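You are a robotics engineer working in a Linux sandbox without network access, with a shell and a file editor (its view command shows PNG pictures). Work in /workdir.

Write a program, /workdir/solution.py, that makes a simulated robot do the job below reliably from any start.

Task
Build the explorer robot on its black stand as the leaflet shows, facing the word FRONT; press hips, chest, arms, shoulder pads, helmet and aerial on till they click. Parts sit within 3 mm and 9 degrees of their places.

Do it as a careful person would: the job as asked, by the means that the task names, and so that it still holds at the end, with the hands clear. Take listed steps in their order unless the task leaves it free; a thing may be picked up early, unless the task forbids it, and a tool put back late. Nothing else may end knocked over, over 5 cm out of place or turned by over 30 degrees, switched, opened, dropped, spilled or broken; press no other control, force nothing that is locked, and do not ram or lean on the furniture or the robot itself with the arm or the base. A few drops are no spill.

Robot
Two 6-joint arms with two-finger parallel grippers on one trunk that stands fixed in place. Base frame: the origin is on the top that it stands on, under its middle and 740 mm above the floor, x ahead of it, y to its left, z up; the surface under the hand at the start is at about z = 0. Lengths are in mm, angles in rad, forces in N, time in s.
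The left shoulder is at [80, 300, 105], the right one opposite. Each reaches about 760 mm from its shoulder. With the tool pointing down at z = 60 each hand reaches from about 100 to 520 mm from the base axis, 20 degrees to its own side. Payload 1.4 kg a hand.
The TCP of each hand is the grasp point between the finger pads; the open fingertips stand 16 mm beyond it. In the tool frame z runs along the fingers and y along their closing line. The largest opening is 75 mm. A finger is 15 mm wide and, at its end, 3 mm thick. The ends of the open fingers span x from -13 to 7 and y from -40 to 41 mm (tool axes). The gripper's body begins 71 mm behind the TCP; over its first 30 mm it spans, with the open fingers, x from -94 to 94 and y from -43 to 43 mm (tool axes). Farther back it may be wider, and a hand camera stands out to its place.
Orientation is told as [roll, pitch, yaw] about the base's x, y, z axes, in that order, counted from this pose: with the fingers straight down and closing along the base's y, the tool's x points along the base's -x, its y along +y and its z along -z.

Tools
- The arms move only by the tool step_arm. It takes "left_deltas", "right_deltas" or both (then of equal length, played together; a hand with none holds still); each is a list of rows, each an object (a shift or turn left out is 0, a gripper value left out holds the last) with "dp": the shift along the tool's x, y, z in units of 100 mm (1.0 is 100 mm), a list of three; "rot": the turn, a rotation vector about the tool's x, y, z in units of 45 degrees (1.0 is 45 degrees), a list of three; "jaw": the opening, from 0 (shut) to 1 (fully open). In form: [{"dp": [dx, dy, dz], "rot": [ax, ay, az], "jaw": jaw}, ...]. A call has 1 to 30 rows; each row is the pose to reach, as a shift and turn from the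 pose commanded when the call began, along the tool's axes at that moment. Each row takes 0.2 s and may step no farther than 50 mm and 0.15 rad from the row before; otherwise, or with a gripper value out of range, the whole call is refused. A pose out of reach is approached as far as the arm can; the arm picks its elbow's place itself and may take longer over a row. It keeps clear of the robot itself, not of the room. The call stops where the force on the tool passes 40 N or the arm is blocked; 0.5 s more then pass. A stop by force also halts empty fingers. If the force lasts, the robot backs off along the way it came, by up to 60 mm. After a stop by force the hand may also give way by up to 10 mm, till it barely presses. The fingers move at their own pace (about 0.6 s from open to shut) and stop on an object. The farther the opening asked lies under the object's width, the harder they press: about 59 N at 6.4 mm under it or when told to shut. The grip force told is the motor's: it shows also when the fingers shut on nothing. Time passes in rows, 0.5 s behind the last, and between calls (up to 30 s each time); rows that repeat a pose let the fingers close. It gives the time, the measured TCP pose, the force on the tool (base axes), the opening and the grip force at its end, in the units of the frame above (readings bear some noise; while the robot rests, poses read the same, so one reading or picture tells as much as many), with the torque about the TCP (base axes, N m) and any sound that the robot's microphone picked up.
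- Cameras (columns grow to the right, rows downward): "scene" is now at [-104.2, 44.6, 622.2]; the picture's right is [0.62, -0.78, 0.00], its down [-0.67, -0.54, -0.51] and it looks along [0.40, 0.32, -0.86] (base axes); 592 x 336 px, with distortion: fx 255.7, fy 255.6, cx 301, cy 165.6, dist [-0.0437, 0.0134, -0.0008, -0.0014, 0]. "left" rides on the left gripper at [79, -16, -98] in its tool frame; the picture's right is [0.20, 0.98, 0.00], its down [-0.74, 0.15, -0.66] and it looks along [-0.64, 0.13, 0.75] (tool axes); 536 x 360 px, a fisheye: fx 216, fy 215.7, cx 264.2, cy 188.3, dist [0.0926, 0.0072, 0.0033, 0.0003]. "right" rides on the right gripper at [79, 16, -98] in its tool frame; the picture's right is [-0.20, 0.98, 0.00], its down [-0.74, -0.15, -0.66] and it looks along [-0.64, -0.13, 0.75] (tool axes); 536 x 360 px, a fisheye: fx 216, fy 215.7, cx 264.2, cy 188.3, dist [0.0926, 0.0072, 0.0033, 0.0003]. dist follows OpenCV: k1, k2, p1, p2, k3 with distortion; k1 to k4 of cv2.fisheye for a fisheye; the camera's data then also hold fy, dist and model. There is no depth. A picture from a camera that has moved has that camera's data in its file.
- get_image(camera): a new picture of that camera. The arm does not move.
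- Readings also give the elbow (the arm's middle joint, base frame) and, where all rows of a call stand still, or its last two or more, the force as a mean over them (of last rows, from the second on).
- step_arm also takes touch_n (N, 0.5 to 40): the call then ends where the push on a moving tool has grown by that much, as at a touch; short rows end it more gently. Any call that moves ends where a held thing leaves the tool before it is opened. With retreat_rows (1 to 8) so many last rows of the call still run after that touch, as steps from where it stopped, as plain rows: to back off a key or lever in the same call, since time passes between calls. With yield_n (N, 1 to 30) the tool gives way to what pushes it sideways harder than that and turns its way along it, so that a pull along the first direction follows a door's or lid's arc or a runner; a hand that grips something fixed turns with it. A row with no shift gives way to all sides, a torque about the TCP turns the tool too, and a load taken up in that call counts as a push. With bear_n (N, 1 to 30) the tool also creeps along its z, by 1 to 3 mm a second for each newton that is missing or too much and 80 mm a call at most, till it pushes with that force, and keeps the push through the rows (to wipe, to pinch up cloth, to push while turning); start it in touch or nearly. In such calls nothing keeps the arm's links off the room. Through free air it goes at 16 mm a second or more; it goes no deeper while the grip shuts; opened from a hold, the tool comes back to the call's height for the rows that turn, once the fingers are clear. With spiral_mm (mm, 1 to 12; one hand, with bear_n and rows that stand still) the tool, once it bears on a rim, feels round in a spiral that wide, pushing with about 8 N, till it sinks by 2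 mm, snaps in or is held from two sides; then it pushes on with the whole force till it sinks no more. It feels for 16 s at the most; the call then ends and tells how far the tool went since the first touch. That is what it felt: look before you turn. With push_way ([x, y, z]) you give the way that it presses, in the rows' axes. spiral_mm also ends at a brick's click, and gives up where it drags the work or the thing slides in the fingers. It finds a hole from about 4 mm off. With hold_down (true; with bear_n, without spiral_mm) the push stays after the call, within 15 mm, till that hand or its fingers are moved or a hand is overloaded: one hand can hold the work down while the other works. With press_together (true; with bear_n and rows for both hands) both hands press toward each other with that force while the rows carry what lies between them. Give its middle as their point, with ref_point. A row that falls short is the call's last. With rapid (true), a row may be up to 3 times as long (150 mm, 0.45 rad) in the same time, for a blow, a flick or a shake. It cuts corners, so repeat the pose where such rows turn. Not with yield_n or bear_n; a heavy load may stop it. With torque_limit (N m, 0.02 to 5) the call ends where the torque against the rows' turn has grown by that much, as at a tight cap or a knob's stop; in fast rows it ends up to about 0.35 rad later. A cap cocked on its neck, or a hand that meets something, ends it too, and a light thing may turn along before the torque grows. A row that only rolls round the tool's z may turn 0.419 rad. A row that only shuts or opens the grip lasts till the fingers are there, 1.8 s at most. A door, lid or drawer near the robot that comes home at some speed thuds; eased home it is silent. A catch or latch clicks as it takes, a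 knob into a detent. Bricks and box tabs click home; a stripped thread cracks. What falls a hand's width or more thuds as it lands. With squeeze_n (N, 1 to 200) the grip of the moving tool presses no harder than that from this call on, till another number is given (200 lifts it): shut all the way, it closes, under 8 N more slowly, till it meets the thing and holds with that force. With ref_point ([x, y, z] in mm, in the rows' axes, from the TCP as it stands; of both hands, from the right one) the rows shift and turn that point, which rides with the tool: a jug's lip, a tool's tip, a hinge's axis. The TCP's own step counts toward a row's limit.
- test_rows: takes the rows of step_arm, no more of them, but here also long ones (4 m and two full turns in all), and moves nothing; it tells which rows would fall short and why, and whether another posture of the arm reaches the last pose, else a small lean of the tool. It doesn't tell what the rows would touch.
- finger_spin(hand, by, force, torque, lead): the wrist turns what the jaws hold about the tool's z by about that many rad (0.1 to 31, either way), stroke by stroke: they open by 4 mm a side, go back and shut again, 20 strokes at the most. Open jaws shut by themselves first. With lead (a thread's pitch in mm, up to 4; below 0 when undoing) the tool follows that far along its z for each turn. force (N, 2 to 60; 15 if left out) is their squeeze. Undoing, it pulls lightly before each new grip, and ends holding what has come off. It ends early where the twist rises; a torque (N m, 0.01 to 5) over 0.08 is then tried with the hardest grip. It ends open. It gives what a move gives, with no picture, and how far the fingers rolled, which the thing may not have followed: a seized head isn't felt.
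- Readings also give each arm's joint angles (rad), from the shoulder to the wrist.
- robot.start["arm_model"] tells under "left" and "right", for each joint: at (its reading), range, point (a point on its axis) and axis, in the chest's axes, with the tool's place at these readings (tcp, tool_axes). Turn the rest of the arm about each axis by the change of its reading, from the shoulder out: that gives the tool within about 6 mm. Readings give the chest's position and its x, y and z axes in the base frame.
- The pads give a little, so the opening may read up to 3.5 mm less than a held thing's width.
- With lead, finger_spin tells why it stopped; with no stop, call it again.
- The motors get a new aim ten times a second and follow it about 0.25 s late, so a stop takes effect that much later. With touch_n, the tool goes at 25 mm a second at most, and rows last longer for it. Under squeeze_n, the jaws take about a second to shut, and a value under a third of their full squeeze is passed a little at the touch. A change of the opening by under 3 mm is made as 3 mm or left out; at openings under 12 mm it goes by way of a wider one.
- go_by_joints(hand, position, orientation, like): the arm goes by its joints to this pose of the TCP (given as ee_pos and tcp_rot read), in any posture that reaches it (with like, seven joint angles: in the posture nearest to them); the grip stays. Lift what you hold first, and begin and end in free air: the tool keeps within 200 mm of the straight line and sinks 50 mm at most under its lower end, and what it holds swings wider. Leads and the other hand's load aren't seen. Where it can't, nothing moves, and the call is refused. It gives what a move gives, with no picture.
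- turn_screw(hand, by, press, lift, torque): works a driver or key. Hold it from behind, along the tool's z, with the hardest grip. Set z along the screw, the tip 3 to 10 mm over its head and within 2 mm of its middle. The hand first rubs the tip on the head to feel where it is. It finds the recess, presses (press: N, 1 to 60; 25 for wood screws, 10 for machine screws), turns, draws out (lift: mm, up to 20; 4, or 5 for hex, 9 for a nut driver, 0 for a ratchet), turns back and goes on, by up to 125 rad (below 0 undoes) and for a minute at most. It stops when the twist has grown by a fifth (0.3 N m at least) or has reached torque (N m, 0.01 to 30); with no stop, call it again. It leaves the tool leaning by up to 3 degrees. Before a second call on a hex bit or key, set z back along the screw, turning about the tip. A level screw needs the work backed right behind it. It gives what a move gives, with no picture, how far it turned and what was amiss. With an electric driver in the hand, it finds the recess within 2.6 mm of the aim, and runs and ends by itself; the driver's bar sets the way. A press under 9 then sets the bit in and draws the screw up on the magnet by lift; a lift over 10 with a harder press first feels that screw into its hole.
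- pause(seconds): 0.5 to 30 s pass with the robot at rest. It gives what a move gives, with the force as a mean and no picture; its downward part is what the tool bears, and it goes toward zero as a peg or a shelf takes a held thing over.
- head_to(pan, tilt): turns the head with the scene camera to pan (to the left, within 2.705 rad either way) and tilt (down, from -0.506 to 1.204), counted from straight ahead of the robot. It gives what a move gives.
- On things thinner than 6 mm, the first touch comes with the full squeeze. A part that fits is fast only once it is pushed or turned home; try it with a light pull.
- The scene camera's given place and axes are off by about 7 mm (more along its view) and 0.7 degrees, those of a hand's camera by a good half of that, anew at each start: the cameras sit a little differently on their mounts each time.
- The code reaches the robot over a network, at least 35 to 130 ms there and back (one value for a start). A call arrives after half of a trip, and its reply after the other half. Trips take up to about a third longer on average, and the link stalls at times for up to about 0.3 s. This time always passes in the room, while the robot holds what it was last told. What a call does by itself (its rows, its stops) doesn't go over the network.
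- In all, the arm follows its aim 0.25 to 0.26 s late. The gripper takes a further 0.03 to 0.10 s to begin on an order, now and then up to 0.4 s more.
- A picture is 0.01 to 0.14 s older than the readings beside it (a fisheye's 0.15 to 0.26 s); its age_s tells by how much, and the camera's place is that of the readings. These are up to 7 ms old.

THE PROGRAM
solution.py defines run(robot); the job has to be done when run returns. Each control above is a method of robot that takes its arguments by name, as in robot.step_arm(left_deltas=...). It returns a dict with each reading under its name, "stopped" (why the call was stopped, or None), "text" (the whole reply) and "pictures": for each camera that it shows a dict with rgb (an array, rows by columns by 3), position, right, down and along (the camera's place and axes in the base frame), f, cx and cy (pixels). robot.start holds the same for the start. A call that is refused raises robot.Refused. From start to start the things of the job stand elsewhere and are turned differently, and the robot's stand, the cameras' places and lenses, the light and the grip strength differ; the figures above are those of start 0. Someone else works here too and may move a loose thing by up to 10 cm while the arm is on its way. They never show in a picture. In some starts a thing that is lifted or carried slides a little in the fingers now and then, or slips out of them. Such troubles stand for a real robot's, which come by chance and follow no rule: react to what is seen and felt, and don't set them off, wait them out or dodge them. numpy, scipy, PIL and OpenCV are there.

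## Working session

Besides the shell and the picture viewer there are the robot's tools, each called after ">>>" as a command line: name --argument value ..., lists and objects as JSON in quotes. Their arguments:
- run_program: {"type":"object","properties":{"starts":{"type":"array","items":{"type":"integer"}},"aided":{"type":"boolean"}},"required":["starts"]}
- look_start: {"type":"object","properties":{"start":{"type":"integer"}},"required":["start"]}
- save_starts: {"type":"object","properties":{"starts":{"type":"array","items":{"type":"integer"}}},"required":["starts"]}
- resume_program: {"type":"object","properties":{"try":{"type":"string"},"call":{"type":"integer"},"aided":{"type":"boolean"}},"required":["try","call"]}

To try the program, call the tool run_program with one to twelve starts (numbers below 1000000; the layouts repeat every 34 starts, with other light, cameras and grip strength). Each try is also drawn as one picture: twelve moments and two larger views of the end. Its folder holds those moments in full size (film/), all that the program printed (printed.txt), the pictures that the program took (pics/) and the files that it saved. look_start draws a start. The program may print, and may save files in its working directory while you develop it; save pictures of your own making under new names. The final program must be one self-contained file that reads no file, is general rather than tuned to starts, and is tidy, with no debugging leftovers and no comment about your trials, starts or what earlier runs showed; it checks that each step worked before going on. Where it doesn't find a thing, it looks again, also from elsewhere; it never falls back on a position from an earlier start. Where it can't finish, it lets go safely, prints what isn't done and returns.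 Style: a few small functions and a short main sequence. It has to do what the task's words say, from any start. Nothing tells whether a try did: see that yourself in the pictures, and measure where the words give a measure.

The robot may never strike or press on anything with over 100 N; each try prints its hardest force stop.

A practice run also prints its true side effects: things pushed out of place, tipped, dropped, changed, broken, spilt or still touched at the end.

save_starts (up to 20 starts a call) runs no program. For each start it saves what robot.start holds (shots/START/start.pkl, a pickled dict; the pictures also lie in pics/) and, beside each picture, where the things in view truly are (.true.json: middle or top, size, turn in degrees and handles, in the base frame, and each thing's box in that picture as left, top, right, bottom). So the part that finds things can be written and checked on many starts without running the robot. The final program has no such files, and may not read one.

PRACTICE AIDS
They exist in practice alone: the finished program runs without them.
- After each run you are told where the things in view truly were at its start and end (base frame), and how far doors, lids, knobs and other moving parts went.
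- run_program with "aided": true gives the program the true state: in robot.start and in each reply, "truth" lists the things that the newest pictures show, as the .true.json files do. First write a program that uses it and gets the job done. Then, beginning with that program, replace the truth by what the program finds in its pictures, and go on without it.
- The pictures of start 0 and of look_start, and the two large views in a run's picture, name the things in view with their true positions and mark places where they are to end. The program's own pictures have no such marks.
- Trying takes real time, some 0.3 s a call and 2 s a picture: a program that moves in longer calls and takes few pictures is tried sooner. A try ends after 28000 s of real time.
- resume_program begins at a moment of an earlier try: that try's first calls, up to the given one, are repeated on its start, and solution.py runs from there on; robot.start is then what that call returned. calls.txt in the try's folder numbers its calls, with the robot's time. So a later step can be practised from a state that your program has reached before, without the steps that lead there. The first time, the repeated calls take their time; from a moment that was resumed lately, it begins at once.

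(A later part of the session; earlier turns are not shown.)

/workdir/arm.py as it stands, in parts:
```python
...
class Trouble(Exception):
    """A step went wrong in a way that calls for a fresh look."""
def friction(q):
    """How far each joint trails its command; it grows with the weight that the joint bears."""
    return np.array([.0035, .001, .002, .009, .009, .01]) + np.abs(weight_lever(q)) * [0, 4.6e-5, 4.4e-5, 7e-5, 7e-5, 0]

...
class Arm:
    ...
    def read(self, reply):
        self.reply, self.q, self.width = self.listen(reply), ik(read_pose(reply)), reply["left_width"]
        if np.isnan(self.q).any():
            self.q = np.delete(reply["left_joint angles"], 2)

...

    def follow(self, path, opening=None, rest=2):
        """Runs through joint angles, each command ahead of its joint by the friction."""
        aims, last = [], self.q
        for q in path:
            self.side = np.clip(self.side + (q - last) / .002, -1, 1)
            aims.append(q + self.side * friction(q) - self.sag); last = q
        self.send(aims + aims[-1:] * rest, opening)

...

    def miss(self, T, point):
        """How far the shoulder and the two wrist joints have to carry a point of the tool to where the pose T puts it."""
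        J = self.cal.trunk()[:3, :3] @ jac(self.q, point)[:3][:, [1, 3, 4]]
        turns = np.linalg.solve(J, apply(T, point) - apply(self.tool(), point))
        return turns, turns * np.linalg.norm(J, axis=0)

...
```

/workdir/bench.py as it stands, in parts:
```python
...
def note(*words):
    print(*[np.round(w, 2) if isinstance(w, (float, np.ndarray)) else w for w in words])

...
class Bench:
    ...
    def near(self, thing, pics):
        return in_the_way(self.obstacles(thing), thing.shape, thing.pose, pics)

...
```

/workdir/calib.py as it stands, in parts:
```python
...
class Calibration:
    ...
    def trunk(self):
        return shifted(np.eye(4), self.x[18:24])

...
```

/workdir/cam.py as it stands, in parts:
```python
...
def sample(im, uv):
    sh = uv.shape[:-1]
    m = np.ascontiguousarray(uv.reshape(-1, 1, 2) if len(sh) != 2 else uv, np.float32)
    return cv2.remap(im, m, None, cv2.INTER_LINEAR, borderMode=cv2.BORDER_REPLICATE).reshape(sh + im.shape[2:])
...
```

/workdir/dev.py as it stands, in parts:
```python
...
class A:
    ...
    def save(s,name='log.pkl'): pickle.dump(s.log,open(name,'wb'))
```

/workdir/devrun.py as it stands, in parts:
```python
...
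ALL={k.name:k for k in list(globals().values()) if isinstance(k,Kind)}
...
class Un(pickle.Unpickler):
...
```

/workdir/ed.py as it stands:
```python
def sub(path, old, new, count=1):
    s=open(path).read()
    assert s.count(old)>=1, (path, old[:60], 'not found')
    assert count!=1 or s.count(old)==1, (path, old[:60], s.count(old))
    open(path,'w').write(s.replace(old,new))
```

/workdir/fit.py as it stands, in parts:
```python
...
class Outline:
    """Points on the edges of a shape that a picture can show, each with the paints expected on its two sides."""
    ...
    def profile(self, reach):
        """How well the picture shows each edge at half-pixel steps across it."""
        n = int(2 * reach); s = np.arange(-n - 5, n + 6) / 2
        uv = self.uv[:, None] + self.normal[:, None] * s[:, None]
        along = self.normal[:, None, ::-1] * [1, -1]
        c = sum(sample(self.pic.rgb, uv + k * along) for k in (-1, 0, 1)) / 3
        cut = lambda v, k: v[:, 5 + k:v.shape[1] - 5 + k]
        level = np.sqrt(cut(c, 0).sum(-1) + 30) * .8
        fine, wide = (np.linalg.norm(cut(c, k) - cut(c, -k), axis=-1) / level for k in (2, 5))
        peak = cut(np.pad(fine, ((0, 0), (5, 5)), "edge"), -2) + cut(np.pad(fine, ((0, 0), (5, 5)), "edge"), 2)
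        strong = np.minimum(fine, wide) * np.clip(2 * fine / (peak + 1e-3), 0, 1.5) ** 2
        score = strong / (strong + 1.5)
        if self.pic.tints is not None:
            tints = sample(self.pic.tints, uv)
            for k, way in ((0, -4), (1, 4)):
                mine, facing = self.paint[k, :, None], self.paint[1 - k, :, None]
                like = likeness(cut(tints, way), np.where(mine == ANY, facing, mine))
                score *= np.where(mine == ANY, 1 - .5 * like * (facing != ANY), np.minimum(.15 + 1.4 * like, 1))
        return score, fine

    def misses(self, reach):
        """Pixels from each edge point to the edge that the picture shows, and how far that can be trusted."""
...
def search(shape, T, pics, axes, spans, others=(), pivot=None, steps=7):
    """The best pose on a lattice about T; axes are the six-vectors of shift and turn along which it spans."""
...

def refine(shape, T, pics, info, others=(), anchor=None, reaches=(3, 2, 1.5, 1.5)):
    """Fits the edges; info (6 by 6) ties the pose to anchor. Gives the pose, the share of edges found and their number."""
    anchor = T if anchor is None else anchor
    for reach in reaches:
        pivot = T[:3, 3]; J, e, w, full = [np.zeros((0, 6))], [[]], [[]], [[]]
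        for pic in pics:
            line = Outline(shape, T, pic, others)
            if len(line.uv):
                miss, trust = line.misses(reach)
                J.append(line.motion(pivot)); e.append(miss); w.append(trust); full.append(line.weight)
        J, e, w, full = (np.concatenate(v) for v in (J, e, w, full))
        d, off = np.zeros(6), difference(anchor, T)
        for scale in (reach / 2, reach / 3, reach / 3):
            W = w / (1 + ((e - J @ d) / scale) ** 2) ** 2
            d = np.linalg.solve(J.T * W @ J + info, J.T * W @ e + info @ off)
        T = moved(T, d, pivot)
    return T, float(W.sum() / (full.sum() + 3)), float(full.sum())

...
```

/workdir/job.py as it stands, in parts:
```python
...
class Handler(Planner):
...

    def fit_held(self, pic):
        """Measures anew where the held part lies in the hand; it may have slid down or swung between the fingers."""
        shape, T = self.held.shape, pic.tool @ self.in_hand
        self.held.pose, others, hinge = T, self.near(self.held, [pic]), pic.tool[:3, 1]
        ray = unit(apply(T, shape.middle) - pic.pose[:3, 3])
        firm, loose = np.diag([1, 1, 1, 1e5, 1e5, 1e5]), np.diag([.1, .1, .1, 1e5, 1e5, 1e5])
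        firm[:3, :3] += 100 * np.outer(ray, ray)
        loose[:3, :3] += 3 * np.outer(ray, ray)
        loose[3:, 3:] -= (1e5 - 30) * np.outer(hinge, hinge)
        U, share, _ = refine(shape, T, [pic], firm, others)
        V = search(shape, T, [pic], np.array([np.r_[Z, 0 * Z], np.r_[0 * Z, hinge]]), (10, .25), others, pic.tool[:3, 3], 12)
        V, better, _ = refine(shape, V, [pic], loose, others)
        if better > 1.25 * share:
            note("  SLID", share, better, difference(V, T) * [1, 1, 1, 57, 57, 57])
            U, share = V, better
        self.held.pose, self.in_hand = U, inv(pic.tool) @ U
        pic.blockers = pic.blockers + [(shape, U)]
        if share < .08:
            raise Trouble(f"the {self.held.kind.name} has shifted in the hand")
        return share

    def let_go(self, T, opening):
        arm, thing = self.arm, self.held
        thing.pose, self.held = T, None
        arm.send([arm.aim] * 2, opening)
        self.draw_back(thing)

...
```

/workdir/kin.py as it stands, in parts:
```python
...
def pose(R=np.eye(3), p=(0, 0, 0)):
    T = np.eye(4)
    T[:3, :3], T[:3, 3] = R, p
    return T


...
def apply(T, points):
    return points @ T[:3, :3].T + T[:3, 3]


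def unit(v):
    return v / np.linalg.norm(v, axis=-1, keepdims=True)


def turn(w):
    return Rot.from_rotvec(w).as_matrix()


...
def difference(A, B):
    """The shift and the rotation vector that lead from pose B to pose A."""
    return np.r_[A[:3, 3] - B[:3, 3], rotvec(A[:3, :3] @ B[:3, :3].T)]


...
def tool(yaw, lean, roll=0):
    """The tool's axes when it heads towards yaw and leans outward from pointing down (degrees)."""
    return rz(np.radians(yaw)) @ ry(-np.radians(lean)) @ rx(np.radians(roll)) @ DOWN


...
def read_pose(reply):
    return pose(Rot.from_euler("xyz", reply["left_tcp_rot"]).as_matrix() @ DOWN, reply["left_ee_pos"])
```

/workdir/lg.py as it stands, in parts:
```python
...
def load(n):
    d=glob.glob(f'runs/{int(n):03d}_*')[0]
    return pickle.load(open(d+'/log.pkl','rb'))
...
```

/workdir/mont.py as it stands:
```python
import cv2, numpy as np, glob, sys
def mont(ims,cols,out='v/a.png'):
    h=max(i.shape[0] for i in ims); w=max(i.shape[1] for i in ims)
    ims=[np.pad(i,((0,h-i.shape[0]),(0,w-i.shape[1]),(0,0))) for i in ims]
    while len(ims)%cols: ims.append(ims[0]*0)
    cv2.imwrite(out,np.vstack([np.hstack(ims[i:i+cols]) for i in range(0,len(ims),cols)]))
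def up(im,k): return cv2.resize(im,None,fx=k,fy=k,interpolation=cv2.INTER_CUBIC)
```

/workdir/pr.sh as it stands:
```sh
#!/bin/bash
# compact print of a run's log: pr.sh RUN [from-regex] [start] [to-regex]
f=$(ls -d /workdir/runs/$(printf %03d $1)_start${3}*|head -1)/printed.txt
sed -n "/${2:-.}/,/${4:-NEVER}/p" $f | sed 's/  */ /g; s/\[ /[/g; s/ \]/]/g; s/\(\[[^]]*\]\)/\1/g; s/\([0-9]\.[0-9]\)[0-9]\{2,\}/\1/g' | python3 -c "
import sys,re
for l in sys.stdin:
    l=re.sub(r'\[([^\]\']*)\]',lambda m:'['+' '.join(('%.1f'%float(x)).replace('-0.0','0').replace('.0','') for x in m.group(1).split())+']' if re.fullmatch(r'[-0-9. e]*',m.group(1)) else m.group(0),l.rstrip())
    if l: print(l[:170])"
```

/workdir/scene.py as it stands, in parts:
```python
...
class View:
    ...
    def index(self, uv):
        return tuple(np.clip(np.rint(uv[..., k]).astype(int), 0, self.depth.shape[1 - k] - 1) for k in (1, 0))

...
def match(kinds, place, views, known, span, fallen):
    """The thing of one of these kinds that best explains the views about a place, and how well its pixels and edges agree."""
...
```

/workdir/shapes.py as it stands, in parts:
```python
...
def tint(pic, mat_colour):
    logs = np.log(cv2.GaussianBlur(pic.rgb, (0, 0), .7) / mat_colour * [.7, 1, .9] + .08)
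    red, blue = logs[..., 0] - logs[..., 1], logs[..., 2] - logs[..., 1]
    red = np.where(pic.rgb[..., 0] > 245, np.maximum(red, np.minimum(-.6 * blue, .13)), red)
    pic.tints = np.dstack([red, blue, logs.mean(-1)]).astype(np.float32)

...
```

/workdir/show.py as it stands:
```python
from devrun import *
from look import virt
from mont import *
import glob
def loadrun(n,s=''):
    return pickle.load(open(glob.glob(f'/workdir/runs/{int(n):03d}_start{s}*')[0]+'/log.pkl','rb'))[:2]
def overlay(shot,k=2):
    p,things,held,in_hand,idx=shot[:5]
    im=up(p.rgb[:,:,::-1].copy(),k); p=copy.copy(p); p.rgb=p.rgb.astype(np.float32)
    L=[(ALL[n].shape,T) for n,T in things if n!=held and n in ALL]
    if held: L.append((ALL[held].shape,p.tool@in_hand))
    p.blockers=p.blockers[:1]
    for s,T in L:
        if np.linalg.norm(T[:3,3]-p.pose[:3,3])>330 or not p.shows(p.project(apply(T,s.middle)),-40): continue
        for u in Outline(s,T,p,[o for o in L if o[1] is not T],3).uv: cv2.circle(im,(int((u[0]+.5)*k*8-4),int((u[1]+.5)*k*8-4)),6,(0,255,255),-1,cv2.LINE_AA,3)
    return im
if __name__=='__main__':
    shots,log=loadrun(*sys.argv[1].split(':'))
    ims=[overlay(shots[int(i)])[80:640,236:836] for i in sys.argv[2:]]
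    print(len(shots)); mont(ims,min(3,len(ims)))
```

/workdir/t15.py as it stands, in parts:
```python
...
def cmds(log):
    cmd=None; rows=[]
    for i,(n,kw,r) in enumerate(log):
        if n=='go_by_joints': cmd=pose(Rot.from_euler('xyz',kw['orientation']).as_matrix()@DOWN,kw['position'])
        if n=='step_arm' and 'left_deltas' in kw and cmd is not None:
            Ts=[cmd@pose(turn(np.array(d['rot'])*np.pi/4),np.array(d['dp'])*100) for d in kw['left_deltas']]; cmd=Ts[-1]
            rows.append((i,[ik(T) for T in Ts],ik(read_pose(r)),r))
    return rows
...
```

View /workdir/v/a.png

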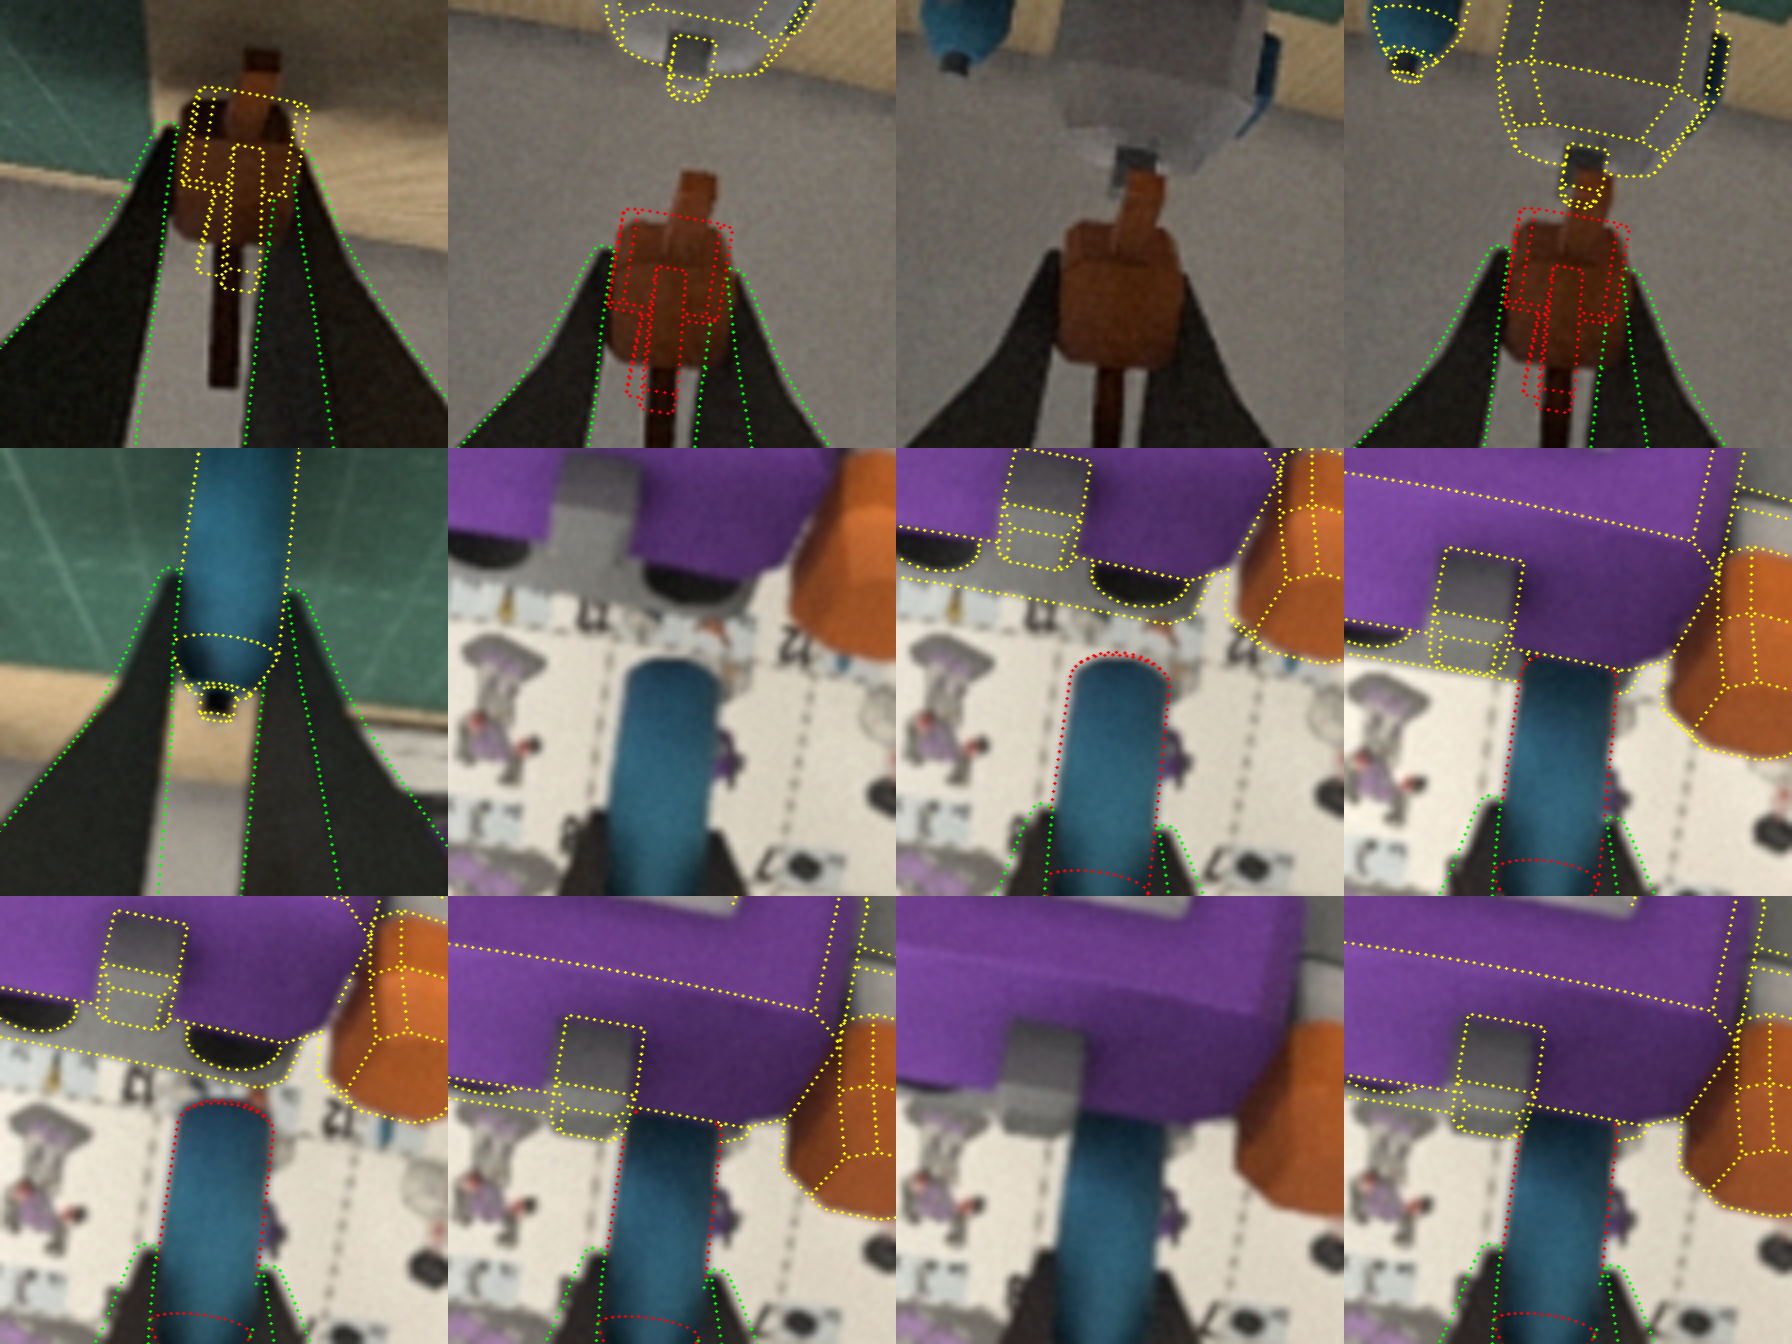

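```bash
cd /workdir; cat t15.py; cat > t45.py <<'E'
from show import *
rows=[]
for st in (0,1,3,5):
    shots,log=loadrun(33,st)
    aim=None;q=None;hist=[]
    for i,(n,kw,r) in enumerate(log):
        if n=='go_by_joints': aim=pose(Rot.from_euler('xyz',kw['orientation']).as_matrix()@DOWN,kw['position'])
        if n=='step_arm':
            A=[aim@pose(turn(np.array(d['rot'])*np.pi/4),np.array(d['dp'])*100) for d in kw['left_deltas']]
            Q=[ik(a) for a in A]; aim=A[-1]; q1=ik(read_pose(r))
            if len(Q) in(3,4,5) and np.abs(Q[-1]-Q[-2]).max()<1e-6 and np.abs(Q[0]-Q[-1])[[0,1,2,5]].max()<.02 and .018<np.abs(Q[-3]-Q[-1])[3:5].max() and np.abs(Q[-3]-Q[-1])[[0,1,2,5]].max()<1e-4:
                rows.append((st,i,*(Q[-3]-Q[-1])[3:5],*(q1-q),*q))
        if 'left_ee_pos' in r: q=ik(read_pose(r))
R=np.array(rows); np.save('/tmp/taps.npy',R); print(len(R))
for j in (0,1):
    print('joint',j+4)
    for lo,hi in [(-.07,-.05),(-.05,-.04),(-.04,-.034),(-.034,-.03),(-.03,-.027),(-.027,-.024),(-.024,-.021),(-.021,-.01),(-.01,.01),(.01,.021),(.021,.024),(.024,.027),(.027,.03),(.03,.034),(.034,.04),(.04,.05),(.05,.07)]:
        m=(R[:,2+j]>lo)&(R[:,2+j]<=hi)
        if m.sum(): print('  %.3f..%.3f n=%d'%(lo,hi,m.sum()),np.percentile(R[m,7+j]*1000,[5,25,50,75,95]).round(1))
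print(np.percentile(np.abs(R[:,4:10])*1000,[50,90,99],axis=0).round(1))
E
python3 t45.py
```

```text
from show import *
def cmds(log):
    cmd=None; rows=[]
    for i,(n,kw,r) in enumerate(log):
        if n=='go_by_joints': cmd=pose(Rot.from_euler('xyz',kw['orientation']).as_matrix()@DOWN,kw['position'])
        if n=='step_arm' and 'left_deltas' in kw and cmd is not None:
            Ts=[cmd@pose(turn(np.array(d['rot'])*np.pi/4),np.array(d['dp'])*100) for d in kw['left_deltas']]; cmd=Ts[-1]
            rows.append((i,[ik(T) for T in Ts],ik(read_pose(r)),r))
    return rows
if __name__=='__main__':
    shots,log=loadrun(*sys.argv[1].split(':')); rows=cmds(log)
    np.set_printoptions(precision=0,suppress=True,linewidth=200); prev=None
    for i,aims,q,r in rows:
        if int(sys.argv[2])<=i<int(sys.argv[3]): print(i,len(aims),'q4 %.2f'%q[3],'first',(aims[0]-prev)*1000,'moved',(q-prev)*1000,'lag',(aims[-1]-q)*1000,r['left_wrist_force'])
        prev=q
908
joint 4
  -0.070..-0.050 n=18 [-8.1 -5.6 -3.8 -0.4  1.9]
  -0.050..-0.040 n=69 [-7.7 -4.6 -0.9  1.8  5.2]
  -0.040..-0.034 n=83 [-6.5 -2.2  0.   1.4  5.7]
  -0.034..-0.030 n=78 [-6.3 -2.8 -0.7  0.5  2.5]
  -0.030..-0.027 n=103 [-7.2 -3.3 -0.5  0.6  3.1]
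  -0.027..-0.024 n=115 [-5.5 -2.4 -0.8  0.6  2.6]
  -0.024..-0.021 n=77 [-2.5 -1.  -0.1  0.5  2.5]
  -0.021..-0.010 n=15 [-3.4 -1.4  0.4  1.   1.7]
  -0.010..0.010 n=269 [-2.5 -0.7  0.2  1.3  3.6]
  0.010..0.021 n=1 [4.9 4.9 4.9 4.9 4.9]
  0.021..0.024 n=34 [-0.3  2.3  4.1  6.1  8.9]
  0.024..0.027 n=21 [-0.   2.5  5.3  8.2  9.9]
  0.027..0.030 n=10 [0.5 1.9 4.3 6.7 9.1]
  0.030..0.034 n=8 [ 0.3  5.5 10.4 13.1 14.8]
  0.034..0.040 n=6 [0.8 1.3 1.4 1.6 7.7]
  0.040..0.050 n=1 [-0.1 -0.1 -0.1 -0.1 -0.1]
joint 5
  -0.070..-0.050 n=5 [-7.  -5.6 -2.8 -2.   0.8]
  -0.050..-0.040 n=10 [-12.3 -10.3  -5.6  -1.9   0.5]
  -0.040..-0.034 n=39 [-9.4 -7.7 -5.6 -3.1  0. ]
  -0.034..-0.030 n=49 [-7.6 -4.9 -3.  -1.7  0.2]
  -0.030..-0.027 n=67 [-5.8 -4.2 -2.7 -1.9 -0.4]
  -0.027..-0.024 n=73 [-4.8 -3.4 -2.3 -1.   0.1]
  -0.024..-0.021 n=39 [-6.1 -2.9 -1.7 -0.4  0.3]
  -0.021..-0.010 n=6 [-1.8 -1.3 -0.3 -0.2  1.3]
  -0.010..0.010 n=309 [-1.8 -0.6 -0.   0.5  1.8]
  0.010..0.021 n=5 [0.5 0.8 2.1 3.3 3.7]
  0.021..0.024 n=32 [-1.2  0.1  0.6  2.3  4.3]
  0.024..0.027 n=69 [-1.5 -0.1  0.7  2.6  5.5]
  0.027..0.030 n=70 [-0.8  0.3  1.7  3.3  5.6]
  0.030..0.034 n=56 [-0.3  0.4  1.5  3.1  7.6]
  0.034..0.040 n=63 [-0.4  0.8  1.9  3.6  8.2]
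  0.040..0.050 n=15 [2.9 3.9 4.2 5.8 8.1]
  0.050..0.070 n=1 [16.1 16.1 16.1 16.1 16.1]
[[0.6 0.7 1.  1.5 1.4 0.8]
 [1.7 1.9 3.  5.6 5.2 2. ]
 [3.2 3.2 5.5 9.9 9.7 3.4]]
```

```bash
cd /workdir; cat > t46.py <<'E'
from t15 import *
np.set_printoptions(precision=1,suppress=True,linewidth=200)
for j in (0,1,2,3,4,5):
  print('joint',j+1)
  for st in (0,1,3,5):
    shots,log=loadrun(33,st); D=[]
    for i,aims,q,r in cmds(log):
        A=np.array(aims)
        if len(A)>=6 and np.abs(A[-1]-A[-3]).max()<1e-6 and abs(r['left_wrist_force'][2])<4:
            d=np.diff(A[:-2,j])[-3:]
            if (d>.002).all() or (d<-.002).all(): D.append((np.sign(d[0]),(A[-1,j]-q[j])*1e3,friction(q)[j]*1e3,abs(d[-1])*1e3))
    D=np.array(D); s=''
    for sg in (1,-1):
        for nm,sel in (('slow',D[:,3]<25),('fast',D[:,3]>=25)):
            m=(D[:,0]==sg)&sel; e=D[m,1]-sg*D[m,2]
            if m.sum()>2: s+=' %+d%s n%d: %.1f±%.1f'%(sg,nm,m.sum(),np.median(e),1.48*np.median(np.abs(e-np.median(e))))
    print('  ',st,'fr %.0f'%D[:,2].mean(),s)
E
python3 t46.py
```

```text
joint 1
   0 fr 4  +1slow n51: 1.6±2.3 +1fast n50: 0.4±2.0 -1slow n51: -1.3±2.8 -1fast n48: -2.1±2.9
   1 fr 4  +1slow n81: 2.6±2.3 +1fast n65: 1.5±3.7 -1slow n56: -2.0±3.0 -1fast n68: -1.0±3.4
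   3 fr 4  +1slow n41: 2.1±2.1 +1fast n16: -0.3±2.5 -1slow n35: -0.3±1.8 -1fast n12: 1.1±5.4
   5 fr 4  +1slow n71: 2.8±3.4 +1fast n70: 2.5±4.4 -1slow n70: -2.9±2.8 -1fast n76: -2.6±4.8
joint 2
   0 fr 15  +1slow n148: 1.3±3.6 +1fast n41: 1.5±3.4 -1slow n87: 0.1±3.5 -1fast n22: 2.3±4.5
   1 fr 15  +1slow n180: -1.9±4.9 +1fast n51: -2.2±2.8 -1slow n108: -3.4±3.4 -1fast n38: -3.7±3.5
   3 fr 15  +1slow n158: 0.8±4.3 +1fast n26: -2.0±2.6 -1slow n49: -1.8±3.2 -1fast n15: -1.0±3.5
   5 fr 15  +1slow n181: -2.5±4.3 +1fast n58: -1.6±6.3 -1slow n116: -2.8±4.8 -1fast n34: -0.8±4.7
joint 3
   0 fr 15  +1slow n66: -3.5±4.9 +1fast n64: -4.9±3.5 -1slow n82: -4.3±4.6 -1fast n52: -9.0±6.6
   1 fr 14  +1slow n79: 1.0±4.9 +1fast n101: -0.1±5.6 -1slow n100: -0.9±5.1 -1fast n67: 0.9±9.6
   3 fr 15  +1slow n36: -1.4±4.1 +1fast n41: -2.8±6.3 -1slow n53: -2.2±4.5 -1fast n54: 0.9±6.5
   5 fr 14  +1slow n84: -1.6±5.9 +1fast n96: -1.4±7.0 -1slow n116: -4.0±6.1 -1fast n64: -5.1±11.7
joint 4
   0 fr 12  +1slow n88: 2.7±6.5 +1fast n48: 1.9±3.5 -1slow n101: -0.1±4.2 -1fast n38: -2.0±4.4
   1 fr 12  +1slow n124: -3.2±6.7 +1fast n57: -1.7±5.1 -1slow n115: -1.1±5.0 -1fast n67: -1.4±4.6
   3 fr 12  +1slow n92: 1.6±6.8 +1fast n47: -0.5±4.6 -1slow n44: -3.5±4.0 -1fast n40: -2.5±4.5
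   5 fr 12  +1slow n117: -0.3±4.9 +1fast n62: -1.5±5.3 -1slow n103: -0.7±5.7 -1fast n56: 0.1±4.9
joint 5
   0 fr 10  +1slow n78: -0.5±2.5 +1fast n18: 1.0±1.8 -1slow n69: -1.5±3.3 -1fast n19: -2.7±2.3
   1 fr 10  +1slow n91: 4.1±3.7 +1fast n22: 6.5±3.1 -1slow n102: -1.6±2.6 -1fast n21: -3.9±3.0
   3 fr 10  +1slow n38: 2.8±3.7 +1fast n5: 6.6±2.7 -1slow n38: -2.4±2.9 -1fast n6: -3.4±1.1
   5 fr 10  +1slow n85: 2.0±3.0 +1fast n27: 3.1±2.8 -1slow n116: -2.9±4.0 -1fast n20: -2.3±2.2
joint 6
   0 fr 10  +1slow n64: -1.3±5.2 +1fast n41: -1.5±2.6 -1slow n65: -1.5±4.0 -1fast n36: -2.0±2.3
   1 fr 10  +1slow n71: 1.1±4.3 +1fast n58: 1.5±3.2 -1slow n72: 1.0±3.9 -1fast n69: -1.4±3.7
   3 fr 10  +1slow n43: -1.4±2.8 +1fast n14: 0.1±2.0 -1slow n44: 1.3±3.0 -1fast n16: 0.4±2.5
   5 fr 10  +1slow n78: -0.7±3.3 +1fast n60: 3.2±4.9 -1slow n73: -0.1±3.4 -1fast n62: -2.2±3.6
```

```bash
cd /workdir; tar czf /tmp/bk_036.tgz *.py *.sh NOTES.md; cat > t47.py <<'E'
# edge bias against contrast polarity, on well-known edges (fingers are left out)
from show import *
import collections
D=[]
for st in (0,1,3,5):
    shots,log=loadrun(33,st); job=Un(open(f'runs/033_start{st}/state5.pkl','rb')); job.robot=None; job=job.load()
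    for p,things,held,ih,idx in shots[::4]:
        p=copy.copy(p); p.rgb=p.rgb.astype(np.float32); tint(p,job.arm.mat_colour); p.blockers=p.blockers[:1]
        L=[(n,ALL[n].shape,T) for n,T in things if n!=held]
        if held: p.blockers=p.blockers+[(ALL[held].shape,p.tool@ih)]
        for n,s,T in L:
            if n in('leaflet','rack') or np.linalg.norm(T[:3,3]-p.pose[:3,3])>220: continue
            oth=[o[1:] for o in L if o[2] is not T and np.linalg.norm(o[2][:3,3]-T[:3,3])<120]
            U,share,cnt=refine(s,T,[p],np.diag([.3,.3,.3,1e7,1e7,1e3]),oth,reaches=(2,1.5))
            if share<.15 or cnt<30: continue
            o=Outline(s,U,p,oth); e,w=o.misses(1.5)
            ss=np.arange(-8,9)/2; c=sample(p.rgb,o.uv[:,None]+o.normal[:,None]*(ss+e[:,None])[...,None])
            g=np.linalg.norm(c[:,4:]-c[:,:-4],axis=-1); k=np.clip(g[:,3:-3].argmax(1)+3,1,11); i=np.arange(len(g)); l,m,r=g[i,k-1],g[i,k],g[i,k+1]
            raw=e+(k-6)/2+np.clip((r-l)/(2*m-l-r+1e-6),-1,1)/4
            pol=np.log((c[:,12:].mean((1,2))+10)/(c[:,:5].mean((1,2))+10))
            sil=np.where(o.paint[0]==ANY,-1,np.where(o.paint[1]==ANY,1,0))
            D+=[(a*s_,b*s_,c_*s_) for a,b,c_,s_,w_ in zip(e,raw,pol,sil,w) if s_ and w_>.4]
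D=np.array(D)
for lo,hi in [(-3,-1),(-1,-.6),(-.6,-.2),(-.2,.2),(.2,.6),(.6,1),(1,3)]:
    m=(D[:,2]>lo)&(D[:,2]<hi); print('outside brighter by',lo,hi,m.sum(),'norm %.2f raw %.2f'%tuple(np.median(D[m,:2],0)))
E
python3 t47.py
```

```text
outside brighter by -3 -1 274 norm 0.29 raw -0.09
outside brighter by -1 -0.6 1111 norm 0.07 raw -0.11
outside brighter by -0.6 -0.2 4274 norm 0.04 raw -0.08
outside brighter by -0.2 0.2 4742 norm -0.02 raw -0.01
outside brighter by 0.2 0.6 4641 norm -0.11 raw 0.00
outside brighter by 0.6 1 2077 norm -0.17 raw 0.02
outside brighter by 1 3 486 norm -0.31 raw -0.01
```

```bash
cd /workdir; cat > t48.py <<'E'
import sys,re,glob,collections
for key in ('seen','gripped','mounted'):
  rows=collections.defaultdict(list)
  for run in sys.argv[1:]:
    for f in sorted(glob.glob('/workdir/runs/%03d_start*/printed.txt'%int(run))):
      name=step=''
      for l in open(f):
        m=re.match(r'\d+ ([a-z ]+) \(call',l); step=m.group(1) if m else step
        m=re.match(r'  seen ([a-z ]+) ([-0-9.]+)',l)
        if m: name=m.group(1)
        if m and key=='seen': rows[name].append(float(m.group(2)))
        m=re.match(r'  gripped \S+ share (\S+)',l)
        if m and key=='gripped': rows[name].append(float(m.group(1)))
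        m=re.match(r'  mounted (\S+)',l)
        if m and key=='mounted': rows[step].append(float(m.group(1)))
  print(key,'; '.join('%s %s'%(k[:8],' '.join('%d'%(100*x) for x in (sorted(v) if len(v)<6 else sorted(v)[:3]+[sorted(v)[len(v)//2],max(v)]))) for k,v in rows.items()))
E
python3 t48.py 33; ./pr.sh 33 . 5 | grep -nE "aerial|^[0-9]" | cut -c1-110 | sed -n 8,36p
```

```text
seen boot 14 19 19 22 24; shin 14 15 21 26 30; thigh 10 11 16 21 27; chest 13 13 13 14 16; hips 13 15 18 21; helmet 1 12 15 20 27; waist 9 11 12 18; right ar 8 9 13 15 26; left arm 9 10 11 17 26; shoulder 17 18 20 28 41; backpack 22 27 35 36; tank 18 18 20 22 28; aerial 10 11 12 21 30; flag 5; lantern 19
gripped boot 26 28 28 30 37; shin 19 21 22 25 32; thigh 17 22 22 23 30; chest 14 15 19 20 30; hips 17 22 30 31; helmet 24 27 28 28 34; waist 22 23 23 32; right ar 19 21 22 24 27; left arm 11 16 20 23 34; shoulder 23 24 27 33 38; backpack 37 38 40 43; tank 12 15 18 23 30; aerial 11 12 23 24 28; flag 13; lantern 28
mounted boot 31 31 32 33 39; shin 35 36 37 38 43; thigh 19 23 23 28 32; hips 34 39 44 45; waist 26 28 34 35; chest 24 26 34 38; right ar 15 23 27 39; left arm 22 24 28 31 33; shoulder 24 26 35 41 51; backpack 34 37 46 47; tank 2 27 31 37 43; helmet 34 34 37; aerial 2 27; flag 15; lantern 32
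97:7 waist (call 227) wall 345 cpu 91
115:8 chest (call 266) wall 406 cpu 107
153:9 right arm (call 416) wall 552 cpu 125
163:found 22 missing ['aerial']
181:10 left arm (call 531) wall 719 cpu 160
183: pinch aerial 3.94 tilt -0.07 tip z 10.95 10.57 0.0 by 126.0
184: gone? aerial 294.67
186: pinch aerial 0.55 tilt -0.0 tip z 8.0 13.39 14.6 by 126.0
189: seen aerial 0.11 [3.3 2.4 0 0 0 2.7]
191: gone? aerial 694.1
192: seen aerial 0.1 [-9.3 7.9 0 0 0 5.6]
220:11 shoulder pad (call 720) wall 1011 cpu 229
234:12 shoulder pad (call 751) wall 1054 cpu 233
255:13 backpack (call 855) wall 1230 cpu 286
267:14 tank (call 879) wall 1258 cpu 291
278:15 tank (call 897) wall 1286 cpu 298
293:16 helmet (call 928) wall 1315 cpu 303
307:17 aerial (call 973) wall 1358 cpu 306
309: seen aerial 0.12 [4.6 2 0 0 0 6]
323:step 18: the aerial is not home
324: gone? aerial 649.42
326:step 18: the aerial cannot be brought to its place
328:step 18: the aerial cannot be brought to its place
330:step 18: the aerial cannot be brought to its place
332:step 18: the aerial cannot be brought to its place
334:step 18: the aerial cannot be brought to its place
336:step 18: the aerial cannot be brought to its place
338:step 18: the aerial cannot be brought to its place
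340:step 18: the aerial cannot be brought to its place
```

```bash
cd /workdir; python3 - <<'E'
from ed import sub
sub('fit.py',"        return score, fine\n","        return score, fine * level\n")
sub('fit.py','"""How well the picture shows each edge at half-pixel steps across it."""','"""How well the picture shows each edge, and how steeply its colour changes, at half-pixel steps across it."""')
sub('fit.py','''def refine(shape, T, pics, info, others=(), anchor=None, reaches=(3, 2, 1.5, 1.5)):
    """Fits the edges; info (6 by 6) ties the pose to anchor. Gives the pose, the share of edges found and their number."""
    anchor = T if anchor is None else anchor
    for reach in reaches:
        pivot = T[:3, 3]; J, e, w, full = [np.zeros((0, 6))], [[]], [[]], [[]]''','''def refine(shape, T, pics, info, others=(), about=np.zeros(3), reaches=(3, 2, 1.5, 1.5)):
    """Fits the edges; info (6 by 6) ties the shape's point about, and its axes, to where they are.

    Gives the pose, the share of edges found and their number."""
    anchor = T @ pose(p=about)
    for reach in reaches:
        pivot = apply(T, about); J, e, w, full = [np.zeros((0, 6))], [[]], [[]], [[]]''')
sub('fit.py',"d, off = np.zeros(6), difference(anchor, T)","d, off = np.zeros(6), difference(anchor, T @ pose(p=about))")
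s=open('job.py').read()
a=s.index("    def fit_held(self, pic):"); b=s.index("    def let_go(")
s=s[:a]+'''    def fit_held(self, pic):
        """Measures anew where the held part lies in the hand; it may have slid down or swung between the fingers.

        How far off it is cannot be seen well, so that stays as it was gripped."""
        shape, T = self.held.shape, pic.tool @ self.in_hand
        self.held.pose, others, hinge = T, self.near(self.held, [pic]), pic.tool[:3, 1]
        grip, ray = inv(self.in_hand)[:3, 3], unit(pic.tool[:3, 3] - pic.pose[:3, 3])
        firm = np.diag([1, 1, 1, 1e5, 1e5, 1e5])
        firm[:3, :3] += 200 * np.outer(ray, ray)
        loose = firm.copy()
        loose[3:, 3:] -= (1e5 - 50) * np.outer(hinge, hinge)
        U, share, _ = refine(shape, T, [pic], firm, others, grip)
        V = search(shape, T, [pic], np.array([np.r_[np.cross(ray, hinge), 0 * Z], np.r_[0 * Z, hinge]]), (10, .25), others, pic.tool[:3, 3], 12)
        V, better, _ = refine(shape, V, [pic], loose, others, grip)
        if better > 1.3 * share:
            note("  SLID", share, better, difference(V, T) * [1, 1, 1, 57, 57, 57])
            U, share = V, better
        self.held.pose, self.in_hand = U, inv(pic.tool) @ U
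        pic.blockers = pic.blockers + [(shape, U)]
        if share < .08:
            raise Trouble(f"the {self.held.kind.name} has shifted in the hand")
        return share

'''+s[b:]
open('job.py','w').write(s)
sub('arm.py','''    def follow(self, path, opening=None, rest=2):
        """Runs through joint angles, each command ahead of its joint by the friction."""''','''    def follow(self, path, opening=None, rest=2, driven=1):
        """Runs through joint angles, the command of each driven joint ahead of it by the friction."""''')
sub('arm.py',"aims.append(q + self.side * friction(q) - self.sag)","aims.append(q + self.side * friction(q) * driven - self.sag)")
sub('arm.py','''    def miss(self, T, point):''','''    def steer(self, point, shifts):
        """Carries a point of the tool through small shifts, by the shoulder and two wrist joints alone."""
        driven = np.array([0, 1, 0, 1, 1, 0])
        J = self.cal.trunk()[:3, :3] @ jac(self.q, point)[:3] * driven
        self.follow(self.q + np.array(shifts) @ np.linalg.pinv(J).T, driven=driven)

    def miss(self, T, point):''')
E
grep -n "anchor" *.py | grep -v "^fit.py" | head -5
cat > t49.py <<'E'
# re-measure 'gripped' / first held picture with the new edge finder: shift along the ray
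from show import *
for st in (0,1,3,5):
    shots,log=loadrun(33,st); job=Un(open(f'runs/033_start{st}/state5.pkl','rb')); job.robot=None; job=job.load(); out=[]
    for k in range(1,len(shots)):
        p,things,held,ih,idx=shots[k]
        if held and not shots[k-1][2]:
            p=copy.copy(p); p.rgb=p.rgb.astype(np.float32); tint(p,job.arm.mat_colour); p.blockers=p.blockers[:1]
            s=ALL[held].shape; T=p.tool@ih; ray=unit(p.tool[:3,3]-p.pose[:3,3]); hinge=p.tool[:3,1]; grip=inv(ih)[:3,3]
            info=np.diag([.05,.05,.05,1e5,1e5,1e5]); U,sh,_=refine(s,T,[p],info,[],grip)
            info[:3,:3]+=200*np.outer(ray,ray); info[3:,3:]-=(1e5-50)*np.outer(hinge,hinge); V,sh2,_=refine(s,T,[p],info,[],grip)
            out.append('%s %.1f/%.0f'%(held[:5],(U-T)[:3,3]@ray,difference(V,T)[3:]@hinge*57))
    print(st,'; '.join(out))
E
python3 t49.py
```

```text
0 boot 1.1/0; boot 1.0/0; shin 0.3/-1; shin 0.9/-1; thigh 1.0/-0; thigh 1.1/0; chest 0.8/0; hips -0.1/1; helme 0.5/0; waist 2.1/0; chest 1.4/1; right -0.8/0; left  0.7/-1; left  -1.9/2; shoul 1.5/2; shoul 2.0/2; backp 0.6/0; tank 1.4/-2; tank 1.0/-1; helme 0.3/-1
1 boot 1.4/1; boot 1.8/1; shin 1.4/0; shin 0.4/-1; thigh 1.3/0; thigh 1.0/-1; hips -0.2/-0; waist 3.7/1; chest 1.2/1; right 0.8/-0; aeria -0.2/0; right 0.8/-0; left  -0.9/1; left  -1.2/1; shoul 2.3/3; shoul -0.6/1; shoul 2.2/2; backp 0.3/-1; tank 2.8/-3; tank 1.3/-1
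3 boot 2.1/1; boot 1.5/1; shin 0.8/1; shin 0.3/1; thigh 1.2/-1; thigh 0.5/0; helme -0.0/-1; aeria -0.5/0; hips 0.8/1; waist 2.6/1; chest 2.3/1; right -1.1/1; left  0.8/-1; left  -0.7/1; shoul 2.4/3; shoul 1.8/2; backp 1.2/-3; tank 1.6/-2; tank 2.9/-3; helme 0.0/-0; aeria -1.9/2; flag -0.6/0; lante 0.5/-0
5 boot 0.6/0; boot 1.0/1; shin -0.1/0; shin 0.8/-0; thigh 2.0/-0; thigh 2.4/-3; hips -0.5/0; waist 2.8/1; chest 2.6/-0; helme 0.6/-1; right 0.7/-0; right -0.0/0; aeria 1.8/-4; left  -0.3/0; left  -3.2/3; shoul 0.8/1; shoul 0.6/-0; shoul -0.1/0; backp -0.1/0; tank 1.7/-2; tank 1.6/-2; helme 0.3/-1; aeria 0.2/1
```

```bash
cd /workdir; cat > t50.py <<'E'
# height of standing parts, from the size in close pictures
from show import *
import collections
Zs=collections.defaultdict(list); B=collections.defaultdict(list)
for st in (0,1,3,5):
    shots,log=loadrun(33,st); job=Un(open(f'runs/033_start{st}/state5.pkl','rb')); job.robot=None; job=job.load()
    for k in range(1,len(shots)-1):
        p,things,held,ih,idx=shots[k]
        if not p.grid: continue
        p=copy.copy(p); p.rgb=p.rgb.astype(np.float32); tint(p,job.arm.mat_colour); p.blockers=p.blockers[:1]
        L=[(n,ALL[n].shape,T) for n,T in shots[k+1][1] if n!=held]
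        if held: p.blockers=p.blockers+[(ALL[held].shape,p.tool@ih)]
        for n,s,T in L:
            if n in('leaflet','rack','flag','lantern') or np.linalg.norm(apply(T,s.middle)-p.pose[:3,3])>190 or T[2,2]<.99 or k%2 and T[2,3]>1: continue
            oth=[o[1:] for o in L if o[2] is not T and np.linalg.norm(o[2][:3,3]-T[:3,3])<110]
            U,share,cnt=refine(s,T,[p],np.diag([.02,.02,.02,1e7,1e7,10]),oth,reaches=(3,2,1.5))
            if share>.24 and cnt>50: (Zs if T[2,3]<1 else B)[n].append(U[2,3]-T[2,3])
for D in (Zs,B): print('; '.join('%s n%d %.2f±%.2f'%(n,len(v),np.median(v),1.48*np.median(np.abs(v-np.median(v)))) for n,v in D.items() if len(v)>2))
E
python3 t50.py
```

```text
shoulder pad n34 -0.67±0.46; boot n14 -0.38±0.26; shin n21 -0.48±0.35; stand n108 -0.24±0.42; hips n19 -0.27±0.25; right arm n19 -0.09±0.46; waist n17 -0.62±0.20; backpack n24 -0.47±0.27; tank n45 -0.15±0.53; thigh n15 -0.51±0.29; chest n20 -0.44±0.25; helmet n22 -0.22±0.44; left arm n21 0.12±0.43; aerial n12 -0.20±0.18
boot n12 0.12±0.35; shin n35 -0.08±0.69; thigh n13 -0.20±0.59; hips n49 0.45±0.45; waist n14 -0.67±0.50; chest n75 0.21±0.34; right arm n34 0.13±0.83; left arm n80 0.97±0.58; shoulder pad n80 -0.24±0.63; helmet n18 0.13±0.57; tank n14 0.49±0.48; backpack n16 -0.08±0.23; aerial n3 0.93±0.02
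```

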